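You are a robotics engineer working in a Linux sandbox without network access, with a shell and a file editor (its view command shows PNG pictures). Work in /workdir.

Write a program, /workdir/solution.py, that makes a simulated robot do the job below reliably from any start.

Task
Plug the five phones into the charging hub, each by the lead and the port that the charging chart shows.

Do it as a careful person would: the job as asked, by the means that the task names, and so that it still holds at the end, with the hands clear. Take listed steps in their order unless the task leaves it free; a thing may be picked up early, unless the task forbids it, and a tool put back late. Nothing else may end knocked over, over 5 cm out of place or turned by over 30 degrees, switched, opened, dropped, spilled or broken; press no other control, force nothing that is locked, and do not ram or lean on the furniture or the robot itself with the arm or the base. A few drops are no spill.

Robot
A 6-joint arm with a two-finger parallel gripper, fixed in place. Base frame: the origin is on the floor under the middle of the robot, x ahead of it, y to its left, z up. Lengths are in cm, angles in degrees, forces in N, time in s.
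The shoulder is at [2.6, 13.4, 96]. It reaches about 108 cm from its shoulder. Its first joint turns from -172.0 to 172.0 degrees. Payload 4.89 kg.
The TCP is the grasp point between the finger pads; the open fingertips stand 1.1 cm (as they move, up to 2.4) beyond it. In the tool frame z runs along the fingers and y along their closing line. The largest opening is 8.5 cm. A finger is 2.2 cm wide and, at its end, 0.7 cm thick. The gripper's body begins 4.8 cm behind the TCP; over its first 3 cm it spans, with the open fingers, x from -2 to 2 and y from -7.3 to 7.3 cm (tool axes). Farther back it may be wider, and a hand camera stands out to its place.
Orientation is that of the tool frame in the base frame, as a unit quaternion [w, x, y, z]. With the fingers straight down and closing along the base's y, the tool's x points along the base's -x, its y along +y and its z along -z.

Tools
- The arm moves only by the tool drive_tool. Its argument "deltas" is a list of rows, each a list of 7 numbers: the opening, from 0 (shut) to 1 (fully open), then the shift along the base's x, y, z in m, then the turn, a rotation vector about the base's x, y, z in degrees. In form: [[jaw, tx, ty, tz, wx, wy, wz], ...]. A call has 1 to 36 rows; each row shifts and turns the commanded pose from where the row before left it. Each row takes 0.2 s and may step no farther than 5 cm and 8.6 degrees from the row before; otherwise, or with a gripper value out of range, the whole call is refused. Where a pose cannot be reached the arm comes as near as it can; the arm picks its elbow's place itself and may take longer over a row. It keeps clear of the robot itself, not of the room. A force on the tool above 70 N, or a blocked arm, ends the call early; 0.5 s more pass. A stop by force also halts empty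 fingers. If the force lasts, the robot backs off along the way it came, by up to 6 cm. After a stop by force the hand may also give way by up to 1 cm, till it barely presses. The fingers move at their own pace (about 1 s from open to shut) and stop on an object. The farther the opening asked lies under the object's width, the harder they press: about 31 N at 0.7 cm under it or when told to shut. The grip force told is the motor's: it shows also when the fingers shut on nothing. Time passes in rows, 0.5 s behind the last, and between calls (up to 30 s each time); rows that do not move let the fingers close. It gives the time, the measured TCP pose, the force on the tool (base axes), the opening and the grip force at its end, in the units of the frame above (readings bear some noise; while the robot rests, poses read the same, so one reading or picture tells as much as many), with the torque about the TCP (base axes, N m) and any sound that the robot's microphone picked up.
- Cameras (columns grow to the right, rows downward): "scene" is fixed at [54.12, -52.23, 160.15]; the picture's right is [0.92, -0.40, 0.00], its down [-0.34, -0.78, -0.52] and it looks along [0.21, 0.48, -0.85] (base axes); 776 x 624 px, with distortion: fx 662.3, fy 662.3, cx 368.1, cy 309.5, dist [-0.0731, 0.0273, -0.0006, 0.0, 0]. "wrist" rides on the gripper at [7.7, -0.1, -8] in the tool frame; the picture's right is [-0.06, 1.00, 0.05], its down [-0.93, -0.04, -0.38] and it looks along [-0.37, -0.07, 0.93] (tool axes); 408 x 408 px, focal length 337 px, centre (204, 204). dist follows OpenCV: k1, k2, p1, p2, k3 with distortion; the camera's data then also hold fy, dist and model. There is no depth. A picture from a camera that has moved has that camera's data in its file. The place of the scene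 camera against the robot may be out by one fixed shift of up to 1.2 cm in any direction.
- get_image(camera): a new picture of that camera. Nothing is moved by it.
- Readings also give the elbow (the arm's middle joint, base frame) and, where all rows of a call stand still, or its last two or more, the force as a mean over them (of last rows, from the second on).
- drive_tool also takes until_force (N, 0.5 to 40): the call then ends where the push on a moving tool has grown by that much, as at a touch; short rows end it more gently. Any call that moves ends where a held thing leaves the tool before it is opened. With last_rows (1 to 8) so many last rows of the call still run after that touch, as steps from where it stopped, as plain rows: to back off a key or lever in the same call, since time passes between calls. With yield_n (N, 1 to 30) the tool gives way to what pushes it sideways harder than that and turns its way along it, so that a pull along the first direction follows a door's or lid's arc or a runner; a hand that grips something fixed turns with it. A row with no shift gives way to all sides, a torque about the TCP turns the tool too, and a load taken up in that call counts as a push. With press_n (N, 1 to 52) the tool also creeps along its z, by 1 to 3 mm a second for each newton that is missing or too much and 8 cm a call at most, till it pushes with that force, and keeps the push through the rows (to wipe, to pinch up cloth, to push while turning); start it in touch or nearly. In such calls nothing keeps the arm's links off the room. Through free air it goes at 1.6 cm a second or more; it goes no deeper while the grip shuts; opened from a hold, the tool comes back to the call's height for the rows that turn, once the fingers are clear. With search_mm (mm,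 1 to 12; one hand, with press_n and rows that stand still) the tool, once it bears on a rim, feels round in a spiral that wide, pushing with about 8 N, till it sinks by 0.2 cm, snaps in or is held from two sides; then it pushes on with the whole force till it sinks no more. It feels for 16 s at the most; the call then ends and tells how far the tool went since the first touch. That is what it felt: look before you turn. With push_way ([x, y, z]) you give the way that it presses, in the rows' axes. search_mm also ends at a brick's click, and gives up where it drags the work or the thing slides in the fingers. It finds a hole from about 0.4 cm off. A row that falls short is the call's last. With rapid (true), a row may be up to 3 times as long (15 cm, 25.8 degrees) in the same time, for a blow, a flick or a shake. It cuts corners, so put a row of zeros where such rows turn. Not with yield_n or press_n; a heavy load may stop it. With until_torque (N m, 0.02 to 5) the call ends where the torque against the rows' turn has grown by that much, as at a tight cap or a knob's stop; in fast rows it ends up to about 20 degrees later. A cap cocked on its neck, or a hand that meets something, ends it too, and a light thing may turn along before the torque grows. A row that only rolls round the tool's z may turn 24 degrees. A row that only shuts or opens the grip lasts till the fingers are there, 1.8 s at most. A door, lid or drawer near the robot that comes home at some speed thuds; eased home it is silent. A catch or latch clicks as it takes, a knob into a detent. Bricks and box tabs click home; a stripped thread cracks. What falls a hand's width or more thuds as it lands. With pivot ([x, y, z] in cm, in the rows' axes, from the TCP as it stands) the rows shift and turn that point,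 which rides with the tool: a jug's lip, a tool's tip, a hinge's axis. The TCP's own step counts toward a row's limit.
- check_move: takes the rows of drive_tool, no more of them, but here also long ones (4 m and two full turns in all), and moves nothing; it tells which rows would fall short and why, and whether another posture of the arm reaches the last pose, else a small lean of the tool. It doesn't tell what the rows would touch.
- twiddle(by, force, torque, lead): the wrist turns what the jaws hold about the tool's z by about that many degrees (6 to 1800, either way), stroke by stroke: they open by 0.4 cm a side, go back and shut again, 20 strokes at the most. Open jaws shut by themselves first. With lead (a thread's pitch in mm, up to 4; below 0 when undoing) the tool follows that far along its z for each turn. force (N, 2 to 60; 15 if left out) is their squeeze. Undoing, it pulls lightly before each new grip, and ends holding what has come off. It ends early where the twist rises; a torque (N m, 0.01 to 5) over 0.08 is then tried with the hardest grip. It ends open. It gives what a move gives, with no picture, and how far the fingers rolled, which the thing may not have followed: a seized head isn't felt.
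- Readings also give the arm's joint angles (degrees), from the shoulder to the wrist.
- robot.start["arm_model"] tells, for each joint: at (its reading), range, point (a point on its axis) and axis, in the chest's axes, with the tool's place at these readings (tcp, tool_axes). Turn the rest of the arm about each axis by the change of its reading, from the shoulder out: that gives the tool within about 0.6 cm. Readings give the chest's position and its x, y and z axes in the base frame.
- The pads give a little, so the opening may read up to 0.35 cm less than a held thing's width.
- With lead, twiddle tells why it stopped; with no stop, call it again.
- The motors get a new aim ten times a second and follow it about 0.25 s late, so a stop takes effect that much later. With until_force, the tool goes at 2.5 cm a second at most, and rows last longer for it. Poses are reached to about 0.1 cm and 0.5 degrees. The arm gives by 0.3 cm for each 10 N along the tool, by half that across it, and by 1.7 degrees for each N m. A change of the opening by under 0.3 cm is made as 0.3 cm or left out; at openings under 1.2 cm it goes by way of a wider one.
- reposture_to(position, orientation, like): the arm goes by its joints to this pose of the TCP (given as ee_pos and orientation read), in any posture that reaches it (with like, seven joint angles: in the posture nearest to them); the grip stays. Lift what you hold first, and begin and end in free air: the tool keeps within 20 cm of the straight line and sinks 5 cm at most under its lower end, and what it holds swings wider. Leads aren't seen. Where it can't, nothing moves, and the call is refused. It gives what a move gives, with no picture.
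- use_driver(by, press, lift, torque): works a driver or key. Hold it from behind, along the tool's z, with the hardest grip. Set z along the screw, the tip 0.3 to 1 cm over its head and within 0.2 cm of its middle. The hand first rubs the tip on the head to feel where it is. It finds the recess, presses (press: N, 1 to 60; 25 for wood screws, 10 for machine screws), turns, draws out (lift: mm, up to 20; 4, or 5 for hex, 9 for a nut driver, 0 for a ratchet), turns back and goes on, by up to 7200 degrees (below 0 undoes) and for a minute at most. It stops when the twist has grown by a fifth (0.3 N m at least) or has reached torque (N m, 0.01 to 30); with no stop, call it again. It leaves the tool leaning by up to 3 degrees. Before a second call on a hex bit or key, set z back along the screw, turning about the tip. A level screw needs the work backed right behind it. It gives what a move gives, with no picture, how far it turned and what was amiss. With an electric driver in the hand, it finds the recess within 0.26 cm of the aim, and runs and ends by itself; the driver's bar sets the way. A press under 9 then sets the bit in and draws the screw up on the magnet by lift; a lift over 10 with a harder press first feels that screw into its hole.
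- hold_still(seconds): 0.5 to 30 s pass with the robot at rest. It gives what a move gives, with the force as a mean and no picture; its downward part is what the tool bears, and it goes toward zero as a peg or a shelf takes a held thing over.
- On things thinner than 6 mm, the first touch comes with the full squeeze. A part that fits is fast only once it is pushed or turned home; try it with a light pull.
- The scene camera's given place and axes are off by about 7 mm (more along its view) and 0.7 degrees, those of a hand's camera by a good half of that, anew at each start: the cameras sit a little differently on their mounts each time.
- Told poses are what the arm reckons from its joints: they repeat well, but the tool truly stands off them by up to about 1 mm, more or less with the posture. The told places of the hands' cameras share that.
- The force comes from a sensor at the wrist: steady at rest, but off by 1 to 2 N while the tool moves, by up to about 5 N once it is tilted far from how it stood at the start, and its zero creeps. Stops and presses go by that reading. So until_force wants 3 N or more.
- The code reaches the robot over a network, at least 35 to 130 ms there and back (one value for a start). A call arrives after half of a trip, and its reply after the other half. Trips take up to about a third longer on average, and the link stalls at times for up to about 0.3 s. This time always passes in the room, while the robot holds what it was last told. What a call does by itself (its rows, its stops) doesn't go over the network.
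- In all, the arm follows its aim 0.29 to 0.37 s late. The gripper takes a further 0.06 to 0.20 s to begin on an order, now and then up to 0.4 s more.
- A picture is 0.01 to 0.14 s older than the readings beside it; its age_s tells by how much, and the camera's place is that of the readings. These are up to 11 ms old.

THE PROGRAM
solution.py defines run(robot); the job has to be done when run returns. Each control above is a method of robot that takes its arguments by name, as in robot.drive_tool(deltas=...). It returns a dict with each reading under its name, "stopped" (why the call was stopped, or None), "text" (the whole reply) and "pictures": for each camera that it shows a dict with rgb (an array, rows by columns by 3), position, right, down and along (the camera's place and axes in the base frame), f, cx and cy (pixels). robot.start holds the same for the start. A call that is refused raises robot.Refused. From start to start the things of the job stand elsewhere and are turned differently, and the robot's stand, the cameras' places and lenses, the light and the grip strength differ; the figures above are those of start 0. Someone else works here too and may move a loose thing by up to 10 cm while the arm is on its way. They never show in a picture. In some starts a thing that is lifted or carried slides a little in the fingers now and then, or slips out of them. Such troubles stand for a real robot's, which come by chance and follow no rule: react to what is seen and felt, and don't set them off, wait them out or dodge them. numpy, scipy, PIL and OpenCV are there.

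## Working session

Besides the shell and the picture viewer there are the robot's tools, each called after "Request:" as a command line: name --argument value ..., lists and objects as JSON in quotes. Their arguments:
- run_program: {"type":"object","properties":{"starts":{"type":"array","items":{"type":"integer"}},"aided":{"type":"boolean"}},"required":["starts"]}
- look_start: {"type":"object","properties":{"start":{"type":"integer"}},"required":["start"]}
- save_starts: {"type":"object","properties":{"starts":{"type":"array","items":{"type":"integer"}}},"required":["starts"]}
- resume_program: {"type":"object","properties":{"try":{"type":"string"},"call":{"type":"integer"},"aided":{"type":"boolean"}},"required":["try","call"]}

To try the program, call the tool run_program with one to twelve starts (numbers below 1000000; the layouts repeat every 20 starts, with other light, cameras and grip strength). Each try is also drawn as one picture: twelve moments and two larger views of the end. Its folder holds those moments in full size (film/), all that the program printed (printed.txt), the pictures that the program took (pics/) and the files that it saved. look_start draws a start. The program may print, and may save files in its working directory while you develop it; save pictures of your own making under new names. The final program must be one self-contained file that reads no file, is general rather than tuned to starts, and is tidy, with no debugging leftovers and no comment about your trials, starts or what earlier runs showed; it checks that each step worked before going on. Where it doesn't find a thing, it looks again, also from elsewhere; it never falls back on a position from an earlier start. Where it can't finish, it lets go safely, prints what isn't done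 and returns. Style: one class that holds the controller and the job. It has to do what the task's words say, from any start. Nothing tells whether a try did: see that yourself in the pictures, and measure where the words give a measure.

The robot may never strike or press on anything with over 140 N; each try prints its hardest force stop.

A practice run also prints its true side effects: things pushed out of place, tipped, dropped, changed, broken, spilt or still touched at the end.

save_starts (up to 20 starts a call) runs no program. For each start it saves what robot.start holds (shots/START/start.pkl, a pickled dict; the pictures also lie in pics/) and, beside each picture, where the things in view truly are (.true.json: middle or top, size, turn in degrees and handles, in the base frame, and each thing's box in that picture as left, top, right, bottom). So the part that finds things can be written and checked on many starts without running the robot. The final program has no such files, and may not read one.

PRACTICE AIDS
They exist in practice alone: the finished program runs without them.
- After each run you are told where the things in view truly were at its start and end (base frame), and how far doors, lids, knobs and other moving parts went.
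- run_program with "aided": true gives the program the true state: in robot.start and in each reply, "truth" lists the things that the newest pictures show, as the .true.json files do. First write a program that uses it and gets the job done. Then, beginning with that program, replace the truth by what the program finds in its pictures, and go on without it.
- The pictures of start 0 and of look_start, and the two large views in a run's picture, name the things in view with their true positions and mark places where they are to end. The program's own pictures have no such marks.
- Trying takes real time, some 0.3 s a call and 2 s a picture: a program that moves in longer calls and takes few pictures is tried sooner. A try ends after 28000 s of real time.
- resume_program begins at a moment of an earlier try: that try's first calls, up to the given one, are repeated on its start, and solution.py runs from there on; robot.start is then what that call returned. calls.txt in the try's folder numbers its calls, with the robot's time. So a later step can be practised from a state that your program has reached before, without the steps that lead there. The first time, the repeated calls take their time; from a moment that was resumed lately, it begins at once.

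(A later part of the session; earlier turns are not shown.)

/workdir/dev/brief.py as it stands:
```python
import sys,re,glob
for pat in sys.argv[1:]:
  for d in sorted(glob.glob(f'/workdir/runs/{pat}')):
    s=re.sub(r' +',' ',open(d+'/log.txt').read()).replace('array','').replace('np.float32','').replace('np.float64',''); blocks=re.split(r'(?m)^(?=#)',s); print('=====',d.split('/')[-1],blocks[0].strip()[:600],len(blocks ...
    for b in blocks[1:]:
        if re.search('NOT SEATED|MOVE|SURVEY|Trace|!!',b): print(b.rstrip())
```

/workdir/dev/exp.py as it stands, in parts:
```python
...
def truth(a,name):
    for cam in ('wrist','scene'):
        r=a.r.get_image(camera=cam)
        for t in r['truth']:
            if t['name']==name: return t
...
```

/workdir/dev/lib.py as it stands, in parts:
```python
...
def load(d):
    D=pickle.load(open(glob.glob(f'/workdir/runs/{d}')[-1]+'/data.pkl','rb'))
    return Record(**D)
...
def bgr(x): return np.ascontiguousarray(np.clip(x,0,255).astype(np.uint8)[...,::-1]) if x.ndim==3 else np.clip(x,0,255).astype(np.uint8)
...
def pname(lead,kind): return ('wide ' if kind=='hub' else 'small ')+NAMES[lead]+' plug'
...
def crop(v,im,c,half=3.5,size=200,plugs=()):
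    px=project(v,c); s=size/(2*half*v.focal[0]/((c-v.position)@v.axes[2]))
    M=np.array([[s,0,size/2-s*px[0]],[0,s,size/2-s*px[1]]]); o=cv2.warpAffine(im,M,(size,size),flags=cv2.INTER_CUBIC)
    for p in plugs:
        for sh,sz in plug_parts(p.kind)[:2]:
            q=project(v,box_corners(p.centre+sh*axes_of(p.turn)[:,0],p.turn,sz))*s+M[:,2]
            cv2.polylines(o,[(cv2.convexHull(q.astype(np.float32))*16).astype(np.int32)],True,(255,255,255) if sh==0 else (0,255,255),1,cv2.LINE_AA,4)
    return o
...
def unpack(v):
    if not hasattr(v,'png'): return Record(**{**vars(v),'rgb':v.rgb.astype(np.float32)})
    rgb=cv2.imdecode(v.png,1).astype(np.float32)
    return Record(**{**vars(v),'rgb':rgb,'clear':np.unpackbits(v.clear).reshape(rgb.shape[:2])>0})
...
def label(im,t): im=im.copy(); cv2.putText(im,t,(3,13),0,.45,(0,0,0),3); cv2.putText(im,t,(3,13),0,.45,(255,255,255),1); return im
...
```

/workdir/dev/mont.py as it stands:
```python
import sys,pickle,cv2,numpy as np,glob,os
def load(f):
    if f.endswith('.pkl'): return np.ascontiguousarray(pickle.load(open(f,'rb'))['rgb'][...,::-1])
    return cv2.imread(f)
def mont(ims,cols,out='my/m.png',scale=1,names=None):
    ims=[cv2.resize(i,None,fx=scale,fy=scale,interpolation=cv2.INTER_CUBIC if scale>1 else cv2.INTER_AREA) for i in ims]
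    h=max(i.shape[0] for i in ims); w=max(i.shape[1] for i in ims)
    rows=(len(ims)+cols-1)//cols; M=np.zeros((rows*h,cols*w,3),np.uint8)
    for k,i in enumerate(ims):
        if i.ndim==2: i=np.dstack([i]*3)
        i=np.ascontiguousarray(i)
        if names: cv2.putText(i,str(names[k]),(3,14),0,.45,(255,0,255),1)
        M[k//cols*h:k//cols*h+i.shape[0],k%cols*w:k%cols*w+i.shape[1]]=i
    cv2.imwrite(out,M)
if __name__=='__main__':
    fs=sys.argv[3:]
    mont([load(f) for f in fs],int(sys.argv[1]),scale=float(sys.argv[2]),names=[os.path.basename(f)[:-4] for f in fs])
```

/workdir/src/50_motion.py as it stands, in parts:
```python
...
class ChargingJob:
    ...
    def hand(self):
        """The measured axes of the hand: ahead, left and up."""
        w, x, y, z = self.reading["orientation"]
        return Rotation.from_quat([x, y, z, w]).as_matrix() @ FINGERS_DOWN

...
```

```bash
cd /workdir && python3 dev/brief.py '013_start7' | grep -v 'port moved \[0. 0. 0.\]' | cut -c1-170 | head -90; grep -n "^#\|pop" runs/013_start2/log.txt | head -14; grep -A8 "^#9" runs/013_start2/log.txt | cut -c1-170
```

```text
===== 013_start7 t 61.1 origin [79.57 -1.98 77.09] yaw -6.27 sides [7, -14, 4, 23, 0, -32, -4, 14, -7, -23] 42
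#7 t=469 call=419 wide black plug side -3.6 depth 18.8 yaw -90
 fit z 0.37 [-83.89 -3.1 -10.86] sup 0.70 (([-0.06, 0.05, -0.03]), 0, 90) | shift -0.20 skew 0 pitch 0 open 2.50 cost 4.6 SHALLOW SWEEP
 take True w 1.69 F 28.9 tips 0.38 dtable 0.00
 MOVE False 449 [60.58, -3.45, 87.53] [2.0, -0.1, -0.9] None row 4: the force on the tool changed by as much as was asked; th
 MOVE False 453 [60.4, -3.45, 75.66] [0.3, -0.5, 0.4] None row 10: the force on the tool changed by as much as was asked; t
 NOT SEATED
#8 t=525 call=470 wide black plug side -4.1 depth 18.6 yaw -90
 fit z 0.35 [-82.24 -4.42 1.78] sup 0.81 (([ 0.05, 0.1 , -0.05]), 1, 90) | shift -0.20 skew 0 pitch 0 open 2.50 cost 1.5 SHALLOW
 take True w 1.72 F 28.3 tips 0.47 dtable 0.00
 MOVE False 497 [60.68, -3.74, 88.78] [2.6, 0.2, -0.7] None row 4: the force on the tool changed by as much as was asked; th
 MOVE False 501 [60.6, -3.84, 75.78] [0.2, -0.1, 0.7] None row 10: the force on the tool changed by as much as was asked; t
 NOT SEATED
#12 t=805 call=691 small orange plug side 22.6 depth 4.3 yaw 45
 fit z 0.44 [49.41 -0.4 -4.24] sup 0.81 (([0.08, 0.13, 0.04]), 0, 90) | shift -1.25 skew 0 pitch 0 open 2.05 cost 4.8 SWEEP
 take True w 1.25 F 28.7 tips 0.04 dtable 0.03
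 MOVE False 722 [67.96, -1.96, 89.22] [0.7, 0.8, -1.4] None row 11: the force on the tool changed by as much as was asked; t
 MOVE False 726 [70.43, 20.69, 75.98] [0.7, -0.3, 2.2] None row 10: the force on the tool changed by as much as was asked; t
 NOT SEATED
#13 t=882 call=743 small orange plug side 20.1 depth 13.0 yaw -8
 fit z 0.65 [-11.18 -10.3 -0.41] sup 0.81 (([ 0.14, 0.07, -0.12]), -2, 80) | shift -0.20 skew 0 pitch 0 open 2.05 cost 0.0 
 take True w 1.4 F 28.7 tips 0.12 dtable -0.04
 MOVE False 773 [67.67, -4.75, 89.09] [0.7, 1.5, -1.1] None row 12: the force on the tool changed by as much as was asked; t
 NOT SEATED
#14 t=959 call=794 small orange plug side 19.8 depth 13.6 yaw -30
 fit z 0.72 [-31.81 -16.21 1.27] sup 0.90 (([ 0.13, -0.02, -0.09]), -1, 75) | shift 0.00 skew 0 pitch 0 open 2.05 cost 0.4 
 take True w 1.25 F 29.0 tips 0.10 dtable 0.02
 MOVE True 831 [66.88, -23.79, 82.87] [0.4, 0.4, -0.2] pop 
 !! held -96.0 [-0.19 -0.02 -1.72] 75 to home [-1.47 -0.01 3.9 ]
 8 [-1.24 0. 0.02] [-0.1, -0.1, 0.6] None w 1.25
 7 [-0.41 0.04 -0.02] [-0.9, 0.0, -0.1] None w 1.25
 13 [-0.4 0.04 -0.01] [-0.6, 0.0, 0.0] None w 1.25
 19 3 [-0.09 0.05 0.44] [-0.4, 0.0, -1.0] None w 1.25
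 45 3 [ 0.64 -0.02 0.63] [-2.0, -0.8, 2.2] None w 1.25
 !! after -97.0 [-0.54 0.05 -1.83] 61 to home [-0.27 0.02 0.9 ]
 !! held -97.0 [-0.58 0.08 -1.79] 61 to home [-2.28 -0. 0.9 ]
 8 [-1.36 -0.03 -0.11] [0.7, -0.7, 1.2] None w 1.25
 7 [ 0.11 -0.04 -0.05] [-4.5, 0.3, -0.3] None w 1.25
 13 [ 0.18 -0.04 -0.04] [-1.0, 0.3, 0.2] None w 1.25
 19 3 [0.5 0.09 0.35] [-8.1, 2.2, -0.9] None w 1.25
 45 3 [0.78 0.31 0.44] [-9.1, -5.0, -1.9] None w 1.25
 !! after -96.0 [-0.59 0.07 -1.78] 57 to home [-0.29 0.22 1.3 ]
 !! held -96.0 [-0.59 -0. -1.8 ] 57 to home [-2.12 0.42 1.4 ]
 8 [-1.11 0.27 0.22] [0.0, -0.4, 0.4] None w 1.25
 7 [ 0.21 -0.02 -0.03] [-2.1, 0.1, -1.1] None w 1.25
 13 [ 0.23 0. -0.1 ] [-1.3, 0.0, -0.6] None w 1.25
 19 3 [ 0.23 -0.16 -0.22] [-7.8, -1.8, 4.3] None w 1.25
 45 3 [ 0.23 -0.47 -0.15] [-8.3, 2.6, 3.1] None w 1.25
 !! after -96.0 [-0.56 0.05 -1.74] 72 to home [-0.33 -0.39 -0.3 ]
 NOT SEATED
 !!CHECK h0 0.10/0.06 p0 None/2.36 h1 0.04/-0.03 p1 None/8.58 h2 -0.02/-0.01 p2 -0.07/0.02 h3 0.02/0.02 p3 None/8.27 h4 0.08/0.03
 SURVEY? 15 small red plug None ([74.8, -15.9, 77.1], 93, [76.6, 77.6])
 SURVEY? 15 small black plug (([66.59, -4.43, 73.46]), (0.68)) ([70.5, -0.7, 73.8], 77, [72.7, 74.9])
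 SURVEY? 15 small orange plug (([69.14, -0.08, 73.46]), (0.82)) ([67.1, -23.1, 74.2], 55, [72.5, 75.9])
#15 t=1204 call=943 small orange plug side 0.7 depth 10.6 yaw 98
 NOT SEATED
 SURVEY? 16 small red plug None ([74.8, -15.9, 77.1], 93, [76.6, 77.6])
 SURVEY? 16 small black plug (([66.59, -4.58, 73.46]), (0.68)) ([70.5, -0.7, 73.8], 77, [72.7, 74.9])
 SURVEY? 16 small orange plug (([69.14, -0.08, 73.46]), (0.81)) ([67.1, -23.1, 74.2], 55, [72.5, 75.9])
#16 t=1228 call=979 small green plug side 22.5 depth 9.7 yaw -8
 fit z 1.09 [-8.73 7.7 1.53] sup 0.88 (([ 0.21, -0.01, 0. ]), 0, 101) | shift -1.70 skew 0 pitch 0 open 2.05 cost 4.0 LOOSE
 take True w 1.25 F 28.6 tips 0.09 dtable -0.01
 MOVE True 1008 [70.33, 26.07, 76.71] [0.1, -1.7, 0.0] pop 
 MOVE False 1009 [70.35, 26.05, 75.85] [0.0, -0.9, 0.7] None row 5: the force on the tool changed by as much as was asked; th
 NOT SEATED
 MOVE False 1035 [78.78, 5.12, 78.95] [-2.8, 1.6, 1.4] None row 8: the force on the tool changed by as much as was asked; th
 !!CHECK h0 0.12/0.06 h1 0.08/-0.03 h2 -0.03/-0.01 p2 -0.07/0.02 h3 0.01/0.02 h4 0.07/0.04
 SURVEY? 17 small red plug None ([74.8, -15.9, 77.1], 93, [76.6, 77.6])
 SURVEY? 17 small black plug (([64.34, -9.83, 73.45]), (0.73)) ([71.1, 1.6, 73.7], 78, [72.8, 74.7])
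 SURVEY? 17 small orange plug (([70.34, 2.02, 73.45]), (0.81)) ([66.2, -20.3, 74.0], 68, [72.7, 75.4])
#17 t=1298 call=1052 small green plug side 26.8 depth 10.1 yaw 22
 fit z 0.59 [21.65 -3.49 2.17] sup 0.91 (([0.09, 0.02, 0.09]), 0, 86) | shift -0.20 skew 0 pitch 0 open 2.05 cost 0.0 
 MOVE False 1083 [72.49, 25.51, 76.84] [-2.5, -1.2, 6.1] None row 3: the force on the tool changed by as much as was asked; th
 take False w 2.0 F 0.0 tips 1.54 dtable 0.00
 NOT SEATED
 SURVEY? 18 small red plug None ([74.8, -15.9, 77.1], 93, [76.6, 77.6])
 SURVEY? 18 small black plug (([64.19, -9.98, 73.45]), (0.74)) ([71.1, 1.6, 73.7], 78, [72.8, 74.7])
 SURVEY? 18 small orange plug (([70.34, 2.02, 73.45]), (0.8)) ([66.2, -20.3, 74.0], 68, [72.7, 75.4])
#18 t=1338 call=1101 small green plug side 26.8 depth 10.1 yaw 22
 fit z 0.59 [22.33 -3.79 2.01] sup 0.92 (([0.04, 0.04, 0.09]), -1, 86) | shift -0.20 skew 0 pitch 0 open 2.05 cost 2.5 SHALLOW
 MOVE False 1132 [72.51, 25.52, 76.85] [0.1, -0.7, 0.6] None row 3: the force on the tool changed by as much as was asked; th
 take False w 2.03 F 0.1 tips 1.55 dtable 0.00
 NOT SEATED
 SURVEY? 19 small red plug None ([74.8, -15.9, 77.1], 93, [76.6, 77.6])
 SURVEY? 19 small black plug (([64.34, -9.83, 73.45]), (0.72)) ([71.1, 1.6, 73.8], 78, [72.8, 74.7])
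 SURVEY? 19 small orange plug (([70.34, 2.02, 73.45]), (0.79)) ([66.2, -20.3, 74.0], 67, [72.7, 75.4])
#19 t=1379 call=1150 small orange plug side 3.0 depth 9.6 yaw 98
 NOT SEATED
 SURVEY? 20 small red plug None ([74.8, -15.9, 77.1], 93, [76.6, 77.6])
 SURVEY? 20 small black plug (([64.34, -9.83, 73.45]), (0.71)) ([71.1, 1.6, 73.8], 78, [72.8, 74.7])
2:#1 t=80 call=92 small red plug side -7.0 depth 5.9 yaw 0
10:#2 t=134 call=146 small grey plug side -25.9 depth 10.1 yaw 15
18:#3 t=198 call=202 wide orange plug side 20.1 depth 2.2 yaw -22
26:#4 t=273 call=258 small orange plug side 13.3 depth 11.3 yaw 15
34:#5 t=354 call=313 small green plug side 6.5 depth 17.6 yaw 68
42:#6 t=426 call=371 wide red plug side -0.4 depth 5.5 yaw 0
50:#7 t=505 call=429 wide green plug side 11.6 depth 12.8 yaw -98
58:#8 t=586 call=487 small black plug side -9.3 depth 15.5 yaw 38
66:#9 t=662 call=548 wide grey plug side -15.0 depth 8.2 yaw 22
74:#10 t=741 call=605 wide black plug side 11.2 depth 9.8 yaw -15
85:#11 t=859 call=717 small black plug side 13.4 depth 8.7 yaw 15
88:  MOVE True 746 [71.07, 2.23, 101.14] [-0.3, -0.1, -0.1] pop 
107:#12 t=1003 call=841 small black plug side 15.7 depth 11.3 yaw 60
113:#13 t=1051 call=894 small black plug side 16.0 depth 11.5 yaw 60
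#9 t=662 call=548 wide grey plug side -15.0 depth 8.2 yaw 22
  fit z 0.35 [25.55 -1.22  6.16] sup 0.92 (array([ 0.07, -0.01, -0.09]), 0, 90) | shift -0.90 skew 0 pitch 0 open 2.15 cost 1.3 
  take True w 1.68 F 35.0 tips 0.13 dtable -0.02
    held -90.0 [ 0.77  0.07 -2.03] 90 to home [-1.68  0.09  3.63]
      8 [-1.6  -0.   -0.01] [0.0, 0.0, -0.5] None w 1.68
      7 [-0.46 -0.04 -0.03] [0.5, 0.1, -1.0] None w 1.68
      22 [ 0.1  -0.   -0.02] [-1.0, -0.1, -0.4] snap w 1.68
    after -89.0 [ 0.79 -0.02 -2.02] 90 to home [ 0.02 -0.03  0.03]
#10 t=741 call=605 wide black plug side 11.2 depth 9.8 yaw -15
```

View /workdir/runs/013_start2/film.png

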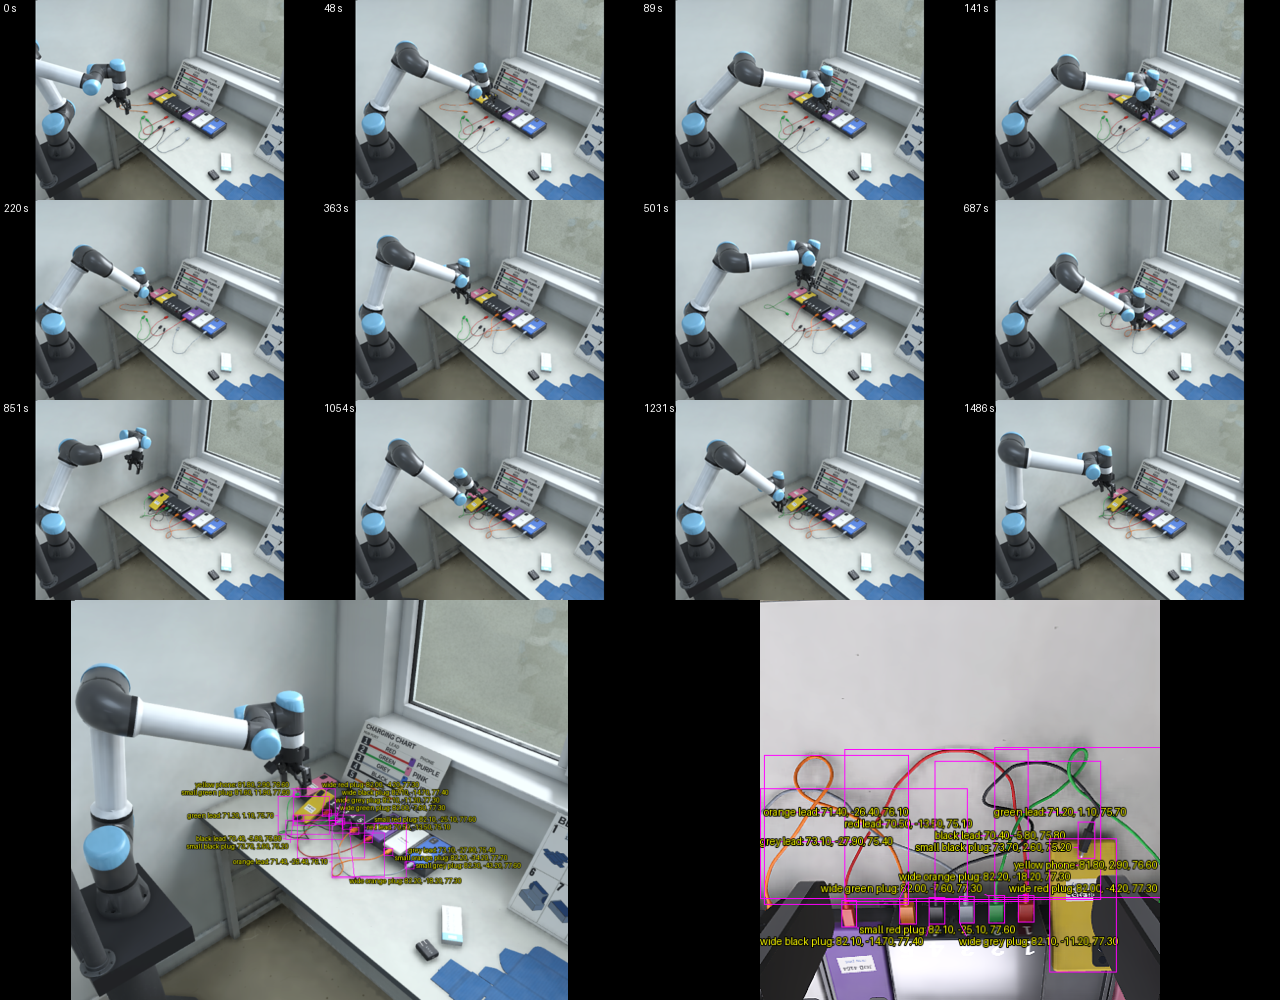

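```bash
cd /workdir && cat dev/lib.py dev/ed.py && which gcc; nproc; cat > /tmp/h.py <<'EOF'
import sys; sys.path.insert(0,'/workdir/dev')
from lib import *
import glob
rows=[]
for d in sorted(glob.glob('/workdir/runs/013_*')):
    D=load(d.split('/')[-1])
    names={e.step:e for e in D['events']}
    for tag,p in D['log']:
        if tag.startswith('hand'):
            e=names[int(tag[4:])]; t=p.truth.get(e.name)
            if t and p.width>1.1 and p.width<1.9: rows.append((d.split('/')[-1],e.step,e.name,t,p))
print(len(rows)); print(rows[0][3])
import pickle; pickle.dump(rows,open('/workdir/dev/hand.pkl','wb'))
EOF
python3 /tmp/h.py
```

```text
import sys,glob,pickle,time
sys.path.insert(0,'/workdir/dev')
from mont import mont
exec(compile(''.join(open(f).read() for f in sorted(glob.glob('/workdir/src/*.py'))),'/workdir/solution.py','exec'))
np.set_printoptions(precision=2,suppress=True,linewidth=200)
def load(d):
    D=pickle.load(open(glob.glob(f'/workdir/runs/{d}')[-1]+'/data.pkl','rb'))
    return Record(**D)
def V(D,tag):
    return [Record(**{**vars(v),'rgb':v.rgb.astype(np.float32)}) for t,v in D.log if t==tag]
def bgr(x): return np.ascontiguousarray(np.clip(x,0,255).astype(np.uint8)[...,::-1]) if x.ndim==3 else np.clip(x,0,255).astype(np.uint8)
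def show(v):
    im=bgr(v.rgb); cs,_=cv2.findContours(v.clear.astype(np.uint8),cv2.RETR_LIST,cv2.CHAIN_APPROX_NONE); cv2.drawContours(im,cs,-1,(0,255,255),1); return im
NAMES=['red','green','grey','black','orange']
def pname(lead,kind): return ('wide ' if kind=='hub' else 'small ')+NAMES[lead]+' plug'
def prep(D,vs):
    for v in vs:
        v.shares,ok=lead_shares(v,D.leads,D.origin-PORT_HEIGHT*UP,heading(D.yaw)); v.open=ok.astype(np.float32)
    return vs
def err(p,t):
    yaw=t['yaw']+90; c=np.array(t['centre'])+heading(yaw)*(0.1 if p.kind=='phone' else 0)
    return np.r_[(p.centre-c)@axes_of((yaw,0,0)),wrap(p.turn[0]-yaw)]
PAL=np.array([[0,0,255],[0,200,0],[255,200,100],[255,0,255],[0,160,255]],float)
def paint(v): return np.clip(np.tensordot(v.shares,PAL,(0,0))+(v.open<.5)[...,None]*60,0,255).astype(np.uint8)
def crop(v,im,c,half=3.5,size=200,plugs=()):
    px=project(v,c); s=size/(2*half*v.focal[0]/((c-v.position)@v.axes[2]))
    M=np.array([[s,0,size/2-s*px[0]],[0,s,size/2-s*px[1]]]); o=cv2.warpAffine(im,M,(size,size),flags=cv2.INTER_CUBIC)
    for p in plugs:
        for sh,sz in plug_parts(p.kind)[:2]:
            q=project(v,box_corners(p.centre+sh*axes_of(p.turn)[:,0],p.turn,sz))*s+M[:,2]
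            cv2.polylines(o,[(cv2.convexHull(q.astype(np.float32))*16).astype(np.int32)],True,(255,255,255) if sh==0 else (0,255,255),1,cv2.LINE_AA,4)
    return o
class Off(ChargingJob):
    def __init__(s,D):
        s.set_front(D.origin,heading(D.yaw+90)); s.leads=D.leads; s.ends=[]; s.aim=D.origin; s.q=[]
        s.find_station=lambda:(D.hub,D.ports,D.cols); s.read_chart=lambda c:(D.leads,D.phones); s.learn_job()
    def look_at(s,*a,**k): return s.q.pop(0)
def topview(sc,table,size=300,half=6.5):
    v=sc.views[0]; c=sc.plug.centre; pts=lattice(c,heading(-90),np.linspace(-half,half,size),heading(180),np.linspace(-half,half,size))
    im=bgr(sample(v,pts)); px=lambda p:(int((c[1]-p[1]+half)/2/half*size),int((c[0]-p[0]+half)/2/half*size))
    for p in sc.others: cv2.circle(im,px(p),1,(255,255,255),-1)
    for p in plug_points(sc.plug): cv2.circle(im,px(p),1,(0,0,0) if sc.plug.lead!=3 else (200,200,200),-1)
    for p in sc.lying: cv2.circle(im,px(p),1,(255,255,0),-1)
    for p in sc.hanging: h=p[2]-table; cv2.circle(im,px(p),1,(0,255,255) if h<1 else (255,0,0) if h<2.5 else (255,0,255),-1)
    return im
def unpack(v):
    if not hasattr(v,'png'): return Record(**{**vars(v),'rgb':v.rgb.astype(np.float32)})
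    rgb=cv2.imdecode(v.png,1).astype(np.float32)
    return Record(**{**vars(v),'rgb':rgb,'clear':np.unpackbits(v.clear).reshape(rgb.shape[:2])>0})
def V(D,tag): return [unpack(v) for t,v in D.log if t==tag]
def job(D,step):
    j=Off.__new__(Off); j.set_front(D.origin,heading(D.yaw+90)); j.leads=D.leads; j.aim=D.origin
    ev=next(e for e in D.events if e.step==step); j.table=ev.table; j.reaches=lambda *a:True
    j.ends=[Record(**{**vars(e),'seated':s,'plug':p,'tried':[]}) for e,s,p in zip(D.ends,ev.seated,ev.plugs)]
    return j,ev,next(e for e in j.ends if pname(e.lead,e.kind)==ev.name)
def label(im,t): im=im.copy(); cv2.putText(im,t,(3,13),0,.45,(0,0,0),3); cv2.putText(im,t,(3,13),0,.45,(255,255,255),1); return im
def event_pics(D,step,size=300,n=3,tilted=True):
    ev=next(e for e in D.events if e.step==step); vs=V(D,f'close{step}'); R=lambda v:cv2.resize(bgr(v.rgb)[::-1,::-1],(size,size),interpolation=cv2.INTER_AREA)
    if ev.scene is None: im=R(vs[0])
    else:
        ev.scene.views=vs; im=topview(ev.scene,ev.table,size); g=ev.grasp; c=ev.scene.plug.centre; half=6.5
        px=lambda p:(int((c[1]-p[1]+half)/2/half*size),int((c[0]-p[0]+half)/2/half*size))
        for p in ev.scene.plug.cord: cv2.circle(im,px(p),2,(0,0,0),1)
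        if g:
            for s in (-1,1): cv2.polylines(im,[np.array([px(g.tips+x*heading(g.turn[0])+s*(g.opening/2+y)*heading(g.turn[0]+90)) for x,y in ((-1.1,0),(1.1,0),(1.1,.7),(-1.1,.7))])],True,(0,0,255),1)
            if g.entry is not None: cv2.circle(im,px(g.entry),5,(0,0,255),1)
    hs=[R(v) for v in V(D,f'hand{step}')][:n]
    return [label(im,f'{step} {ev.name}')]+[R(vs[2])]*tilted+hs+[np.zeros_like(im)]*(n-len(hs))
import re,glob
def put(code):
    """replace the def with the same name (same indentation) in src/"""
    code=code.strip('\n')+'\n'
    ind,name=re.match(r'(?: *@\w+\n)?( *)def (\w+)',code).groups()
    for f in sorted(glob.glob('/workdir/src/*.py')):
        s=open(f).read()
        m=re.search(rf'^(?:{ind}@\w+\n)?{ind}def {name}\(.*?\n(?=\n*(?:^ {{0,{len(ind)}}}\S|\Z))',s,re.S|re.M)
        if m: open(f,'w').write(s[:m.start()]+code+s[m.end():]); return
    raise SystemExit('not found '+name)
def drop(name,ind=''):
    for f in sorted(glob.glob('/workdir/src/*.py')):
        s=open(f).read()
        m=re.search(rf'\n+^(?:{ind}@\w+\n)?{ind}def {name}\(.*?\n(?=\n*(?:^ {{0,{len(ind)}}}\S|\Z))',s,re.S|re.M)
        if m: open(f,'w').write(s[:m.start()]+'\n'+s[m.end():]); return
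    raise SystemExit('not found '+name)
def sub(a,b):
    hits=[f for f in glob.glob('/workdir/src/*.py') for _ in range(open(f).read().count(a))]
    if len(hits)!=1: raise SystemExit(f'{len(hits)} hits for {a!r}')
    s=open(hits[0]).read(); open(hits[0],'w').write(s.replace(a,b))
2which: no gcc in (/usr/local/sbin:/usr/local/bin:/usr/sbin:/usr/bin:/sbin:/bin)
Traceback (most recent call last):
  File "/tmp/h.py", line 7, in <module>
    names={e.step:e for e in D['events']}
                             ~^^^^^^^^^^
TypeError: 'types.SimpleNamespace' object is not subscriptable
```

```bash
cd /workdir && cat dev/mont.py; cat > /tmp/h.py <<'EOF'
import sys; sys.path.insert(0,'/workdir/dev')
from lib import *
import glob
rows=[]
for d in sorted(glob.glob('/workdir/runs/013_*')):
    D=load(d.split('/')[-1])
    names={e.step:e for e in D.events}
    for tag,p in D.log:
        if tag.startswith('hand'):
            e=names[int(tag[4:])]; t=p.truth.get(e.name)
            if t and p.width>1.1 and p.width<1.9: rows.append((d.split('/')[-1],e.step,e.name,t,p,D.leads,e.table))
print(len(rows)); print(rows[0][3])
import pickle; pickle.dump(rows,open('/workdir/dev/hand.pkl','wb'))
sel=[r for r in rows if r[4].tcp[2]-r[6]>8]
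print(len(sel))
sel.sort(key=lambda r:-abs(r[3]['tilt']-90))
pick=sel[:6]+[next(r for r in sel[::-1] if r[2]==pname(l,k)) for l in range(5) for k in ('hub','phone')]
ims=[]
for r in pick:
    v=unpack(r[4]); ims.append(label(crop(v,bgr(v.rgb),v.tcp-2*v.hand[:,2],3,280)[::-1,::-1].copy(),f'{r[0][4:]} {r[1]} {r[3]["tilt"]}'))
cv2.imwrite('/workdir/my/m.png',np.vstack([np.hstack(ims[i:i+4]) for i in range(0,16,4)]))
EOF
python3 /tmp/h.py
```

```text
import sys,pickle,cv2,numpy as np,glob,os
def load(f):
    if f.endswith('.pkl'): return np.ascontiguousarray(pickle.load(open(f,'rb'))['rgb'][...,::-1])
    return cv2.imread(f)
def mont(ims,cols,out='my/m.png',scale=1,names=None):
    ims=[cv2.resize(i,None,fx=scale,fy=scale,interpolation=cv2.INTER_CUBIC if scale>1 else cv2.INTER_AREA) for i in ims]
    h=max(i.shape[0] for i in ims); w=max(i.shape[1] for i in ims)
    rows=(len(ims)+cols-1)//cols; M=np.zeros((rows*h,cols*w,3),np.uint8)
    for k,i in enumerate(ims):
        if i.ndim==2: i=np.dstack([i]*3)
        i=np.ascontiguousarray(i)
        if names: cv2.putText(i,str(names[k]),(3,14),0,.45,(255,0,255),1)
        M[k//cols*h:k//cols*h+i.shape[0],k%cols*w:k%cols*w+i.shape[1]]=i
    cv2.imwrite(out,M)
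if __name__=='__main__':
    fs=sys.argv[3:]
    mont([load(f) for f in fs],int(sys.argv[1]),scale=float(sys.argv[2]),names=[os.path.basename(f)[:-4] for f in fs])
310
{'name': 'small grey plug', 'centre': [69.5, -33.5, 74.3], 'size': [1.2, 0.7, 3.9], 'yaw': -77.0, 'tilt': 90, 'foot_top_z': [73.9, 74.7]}
99
```

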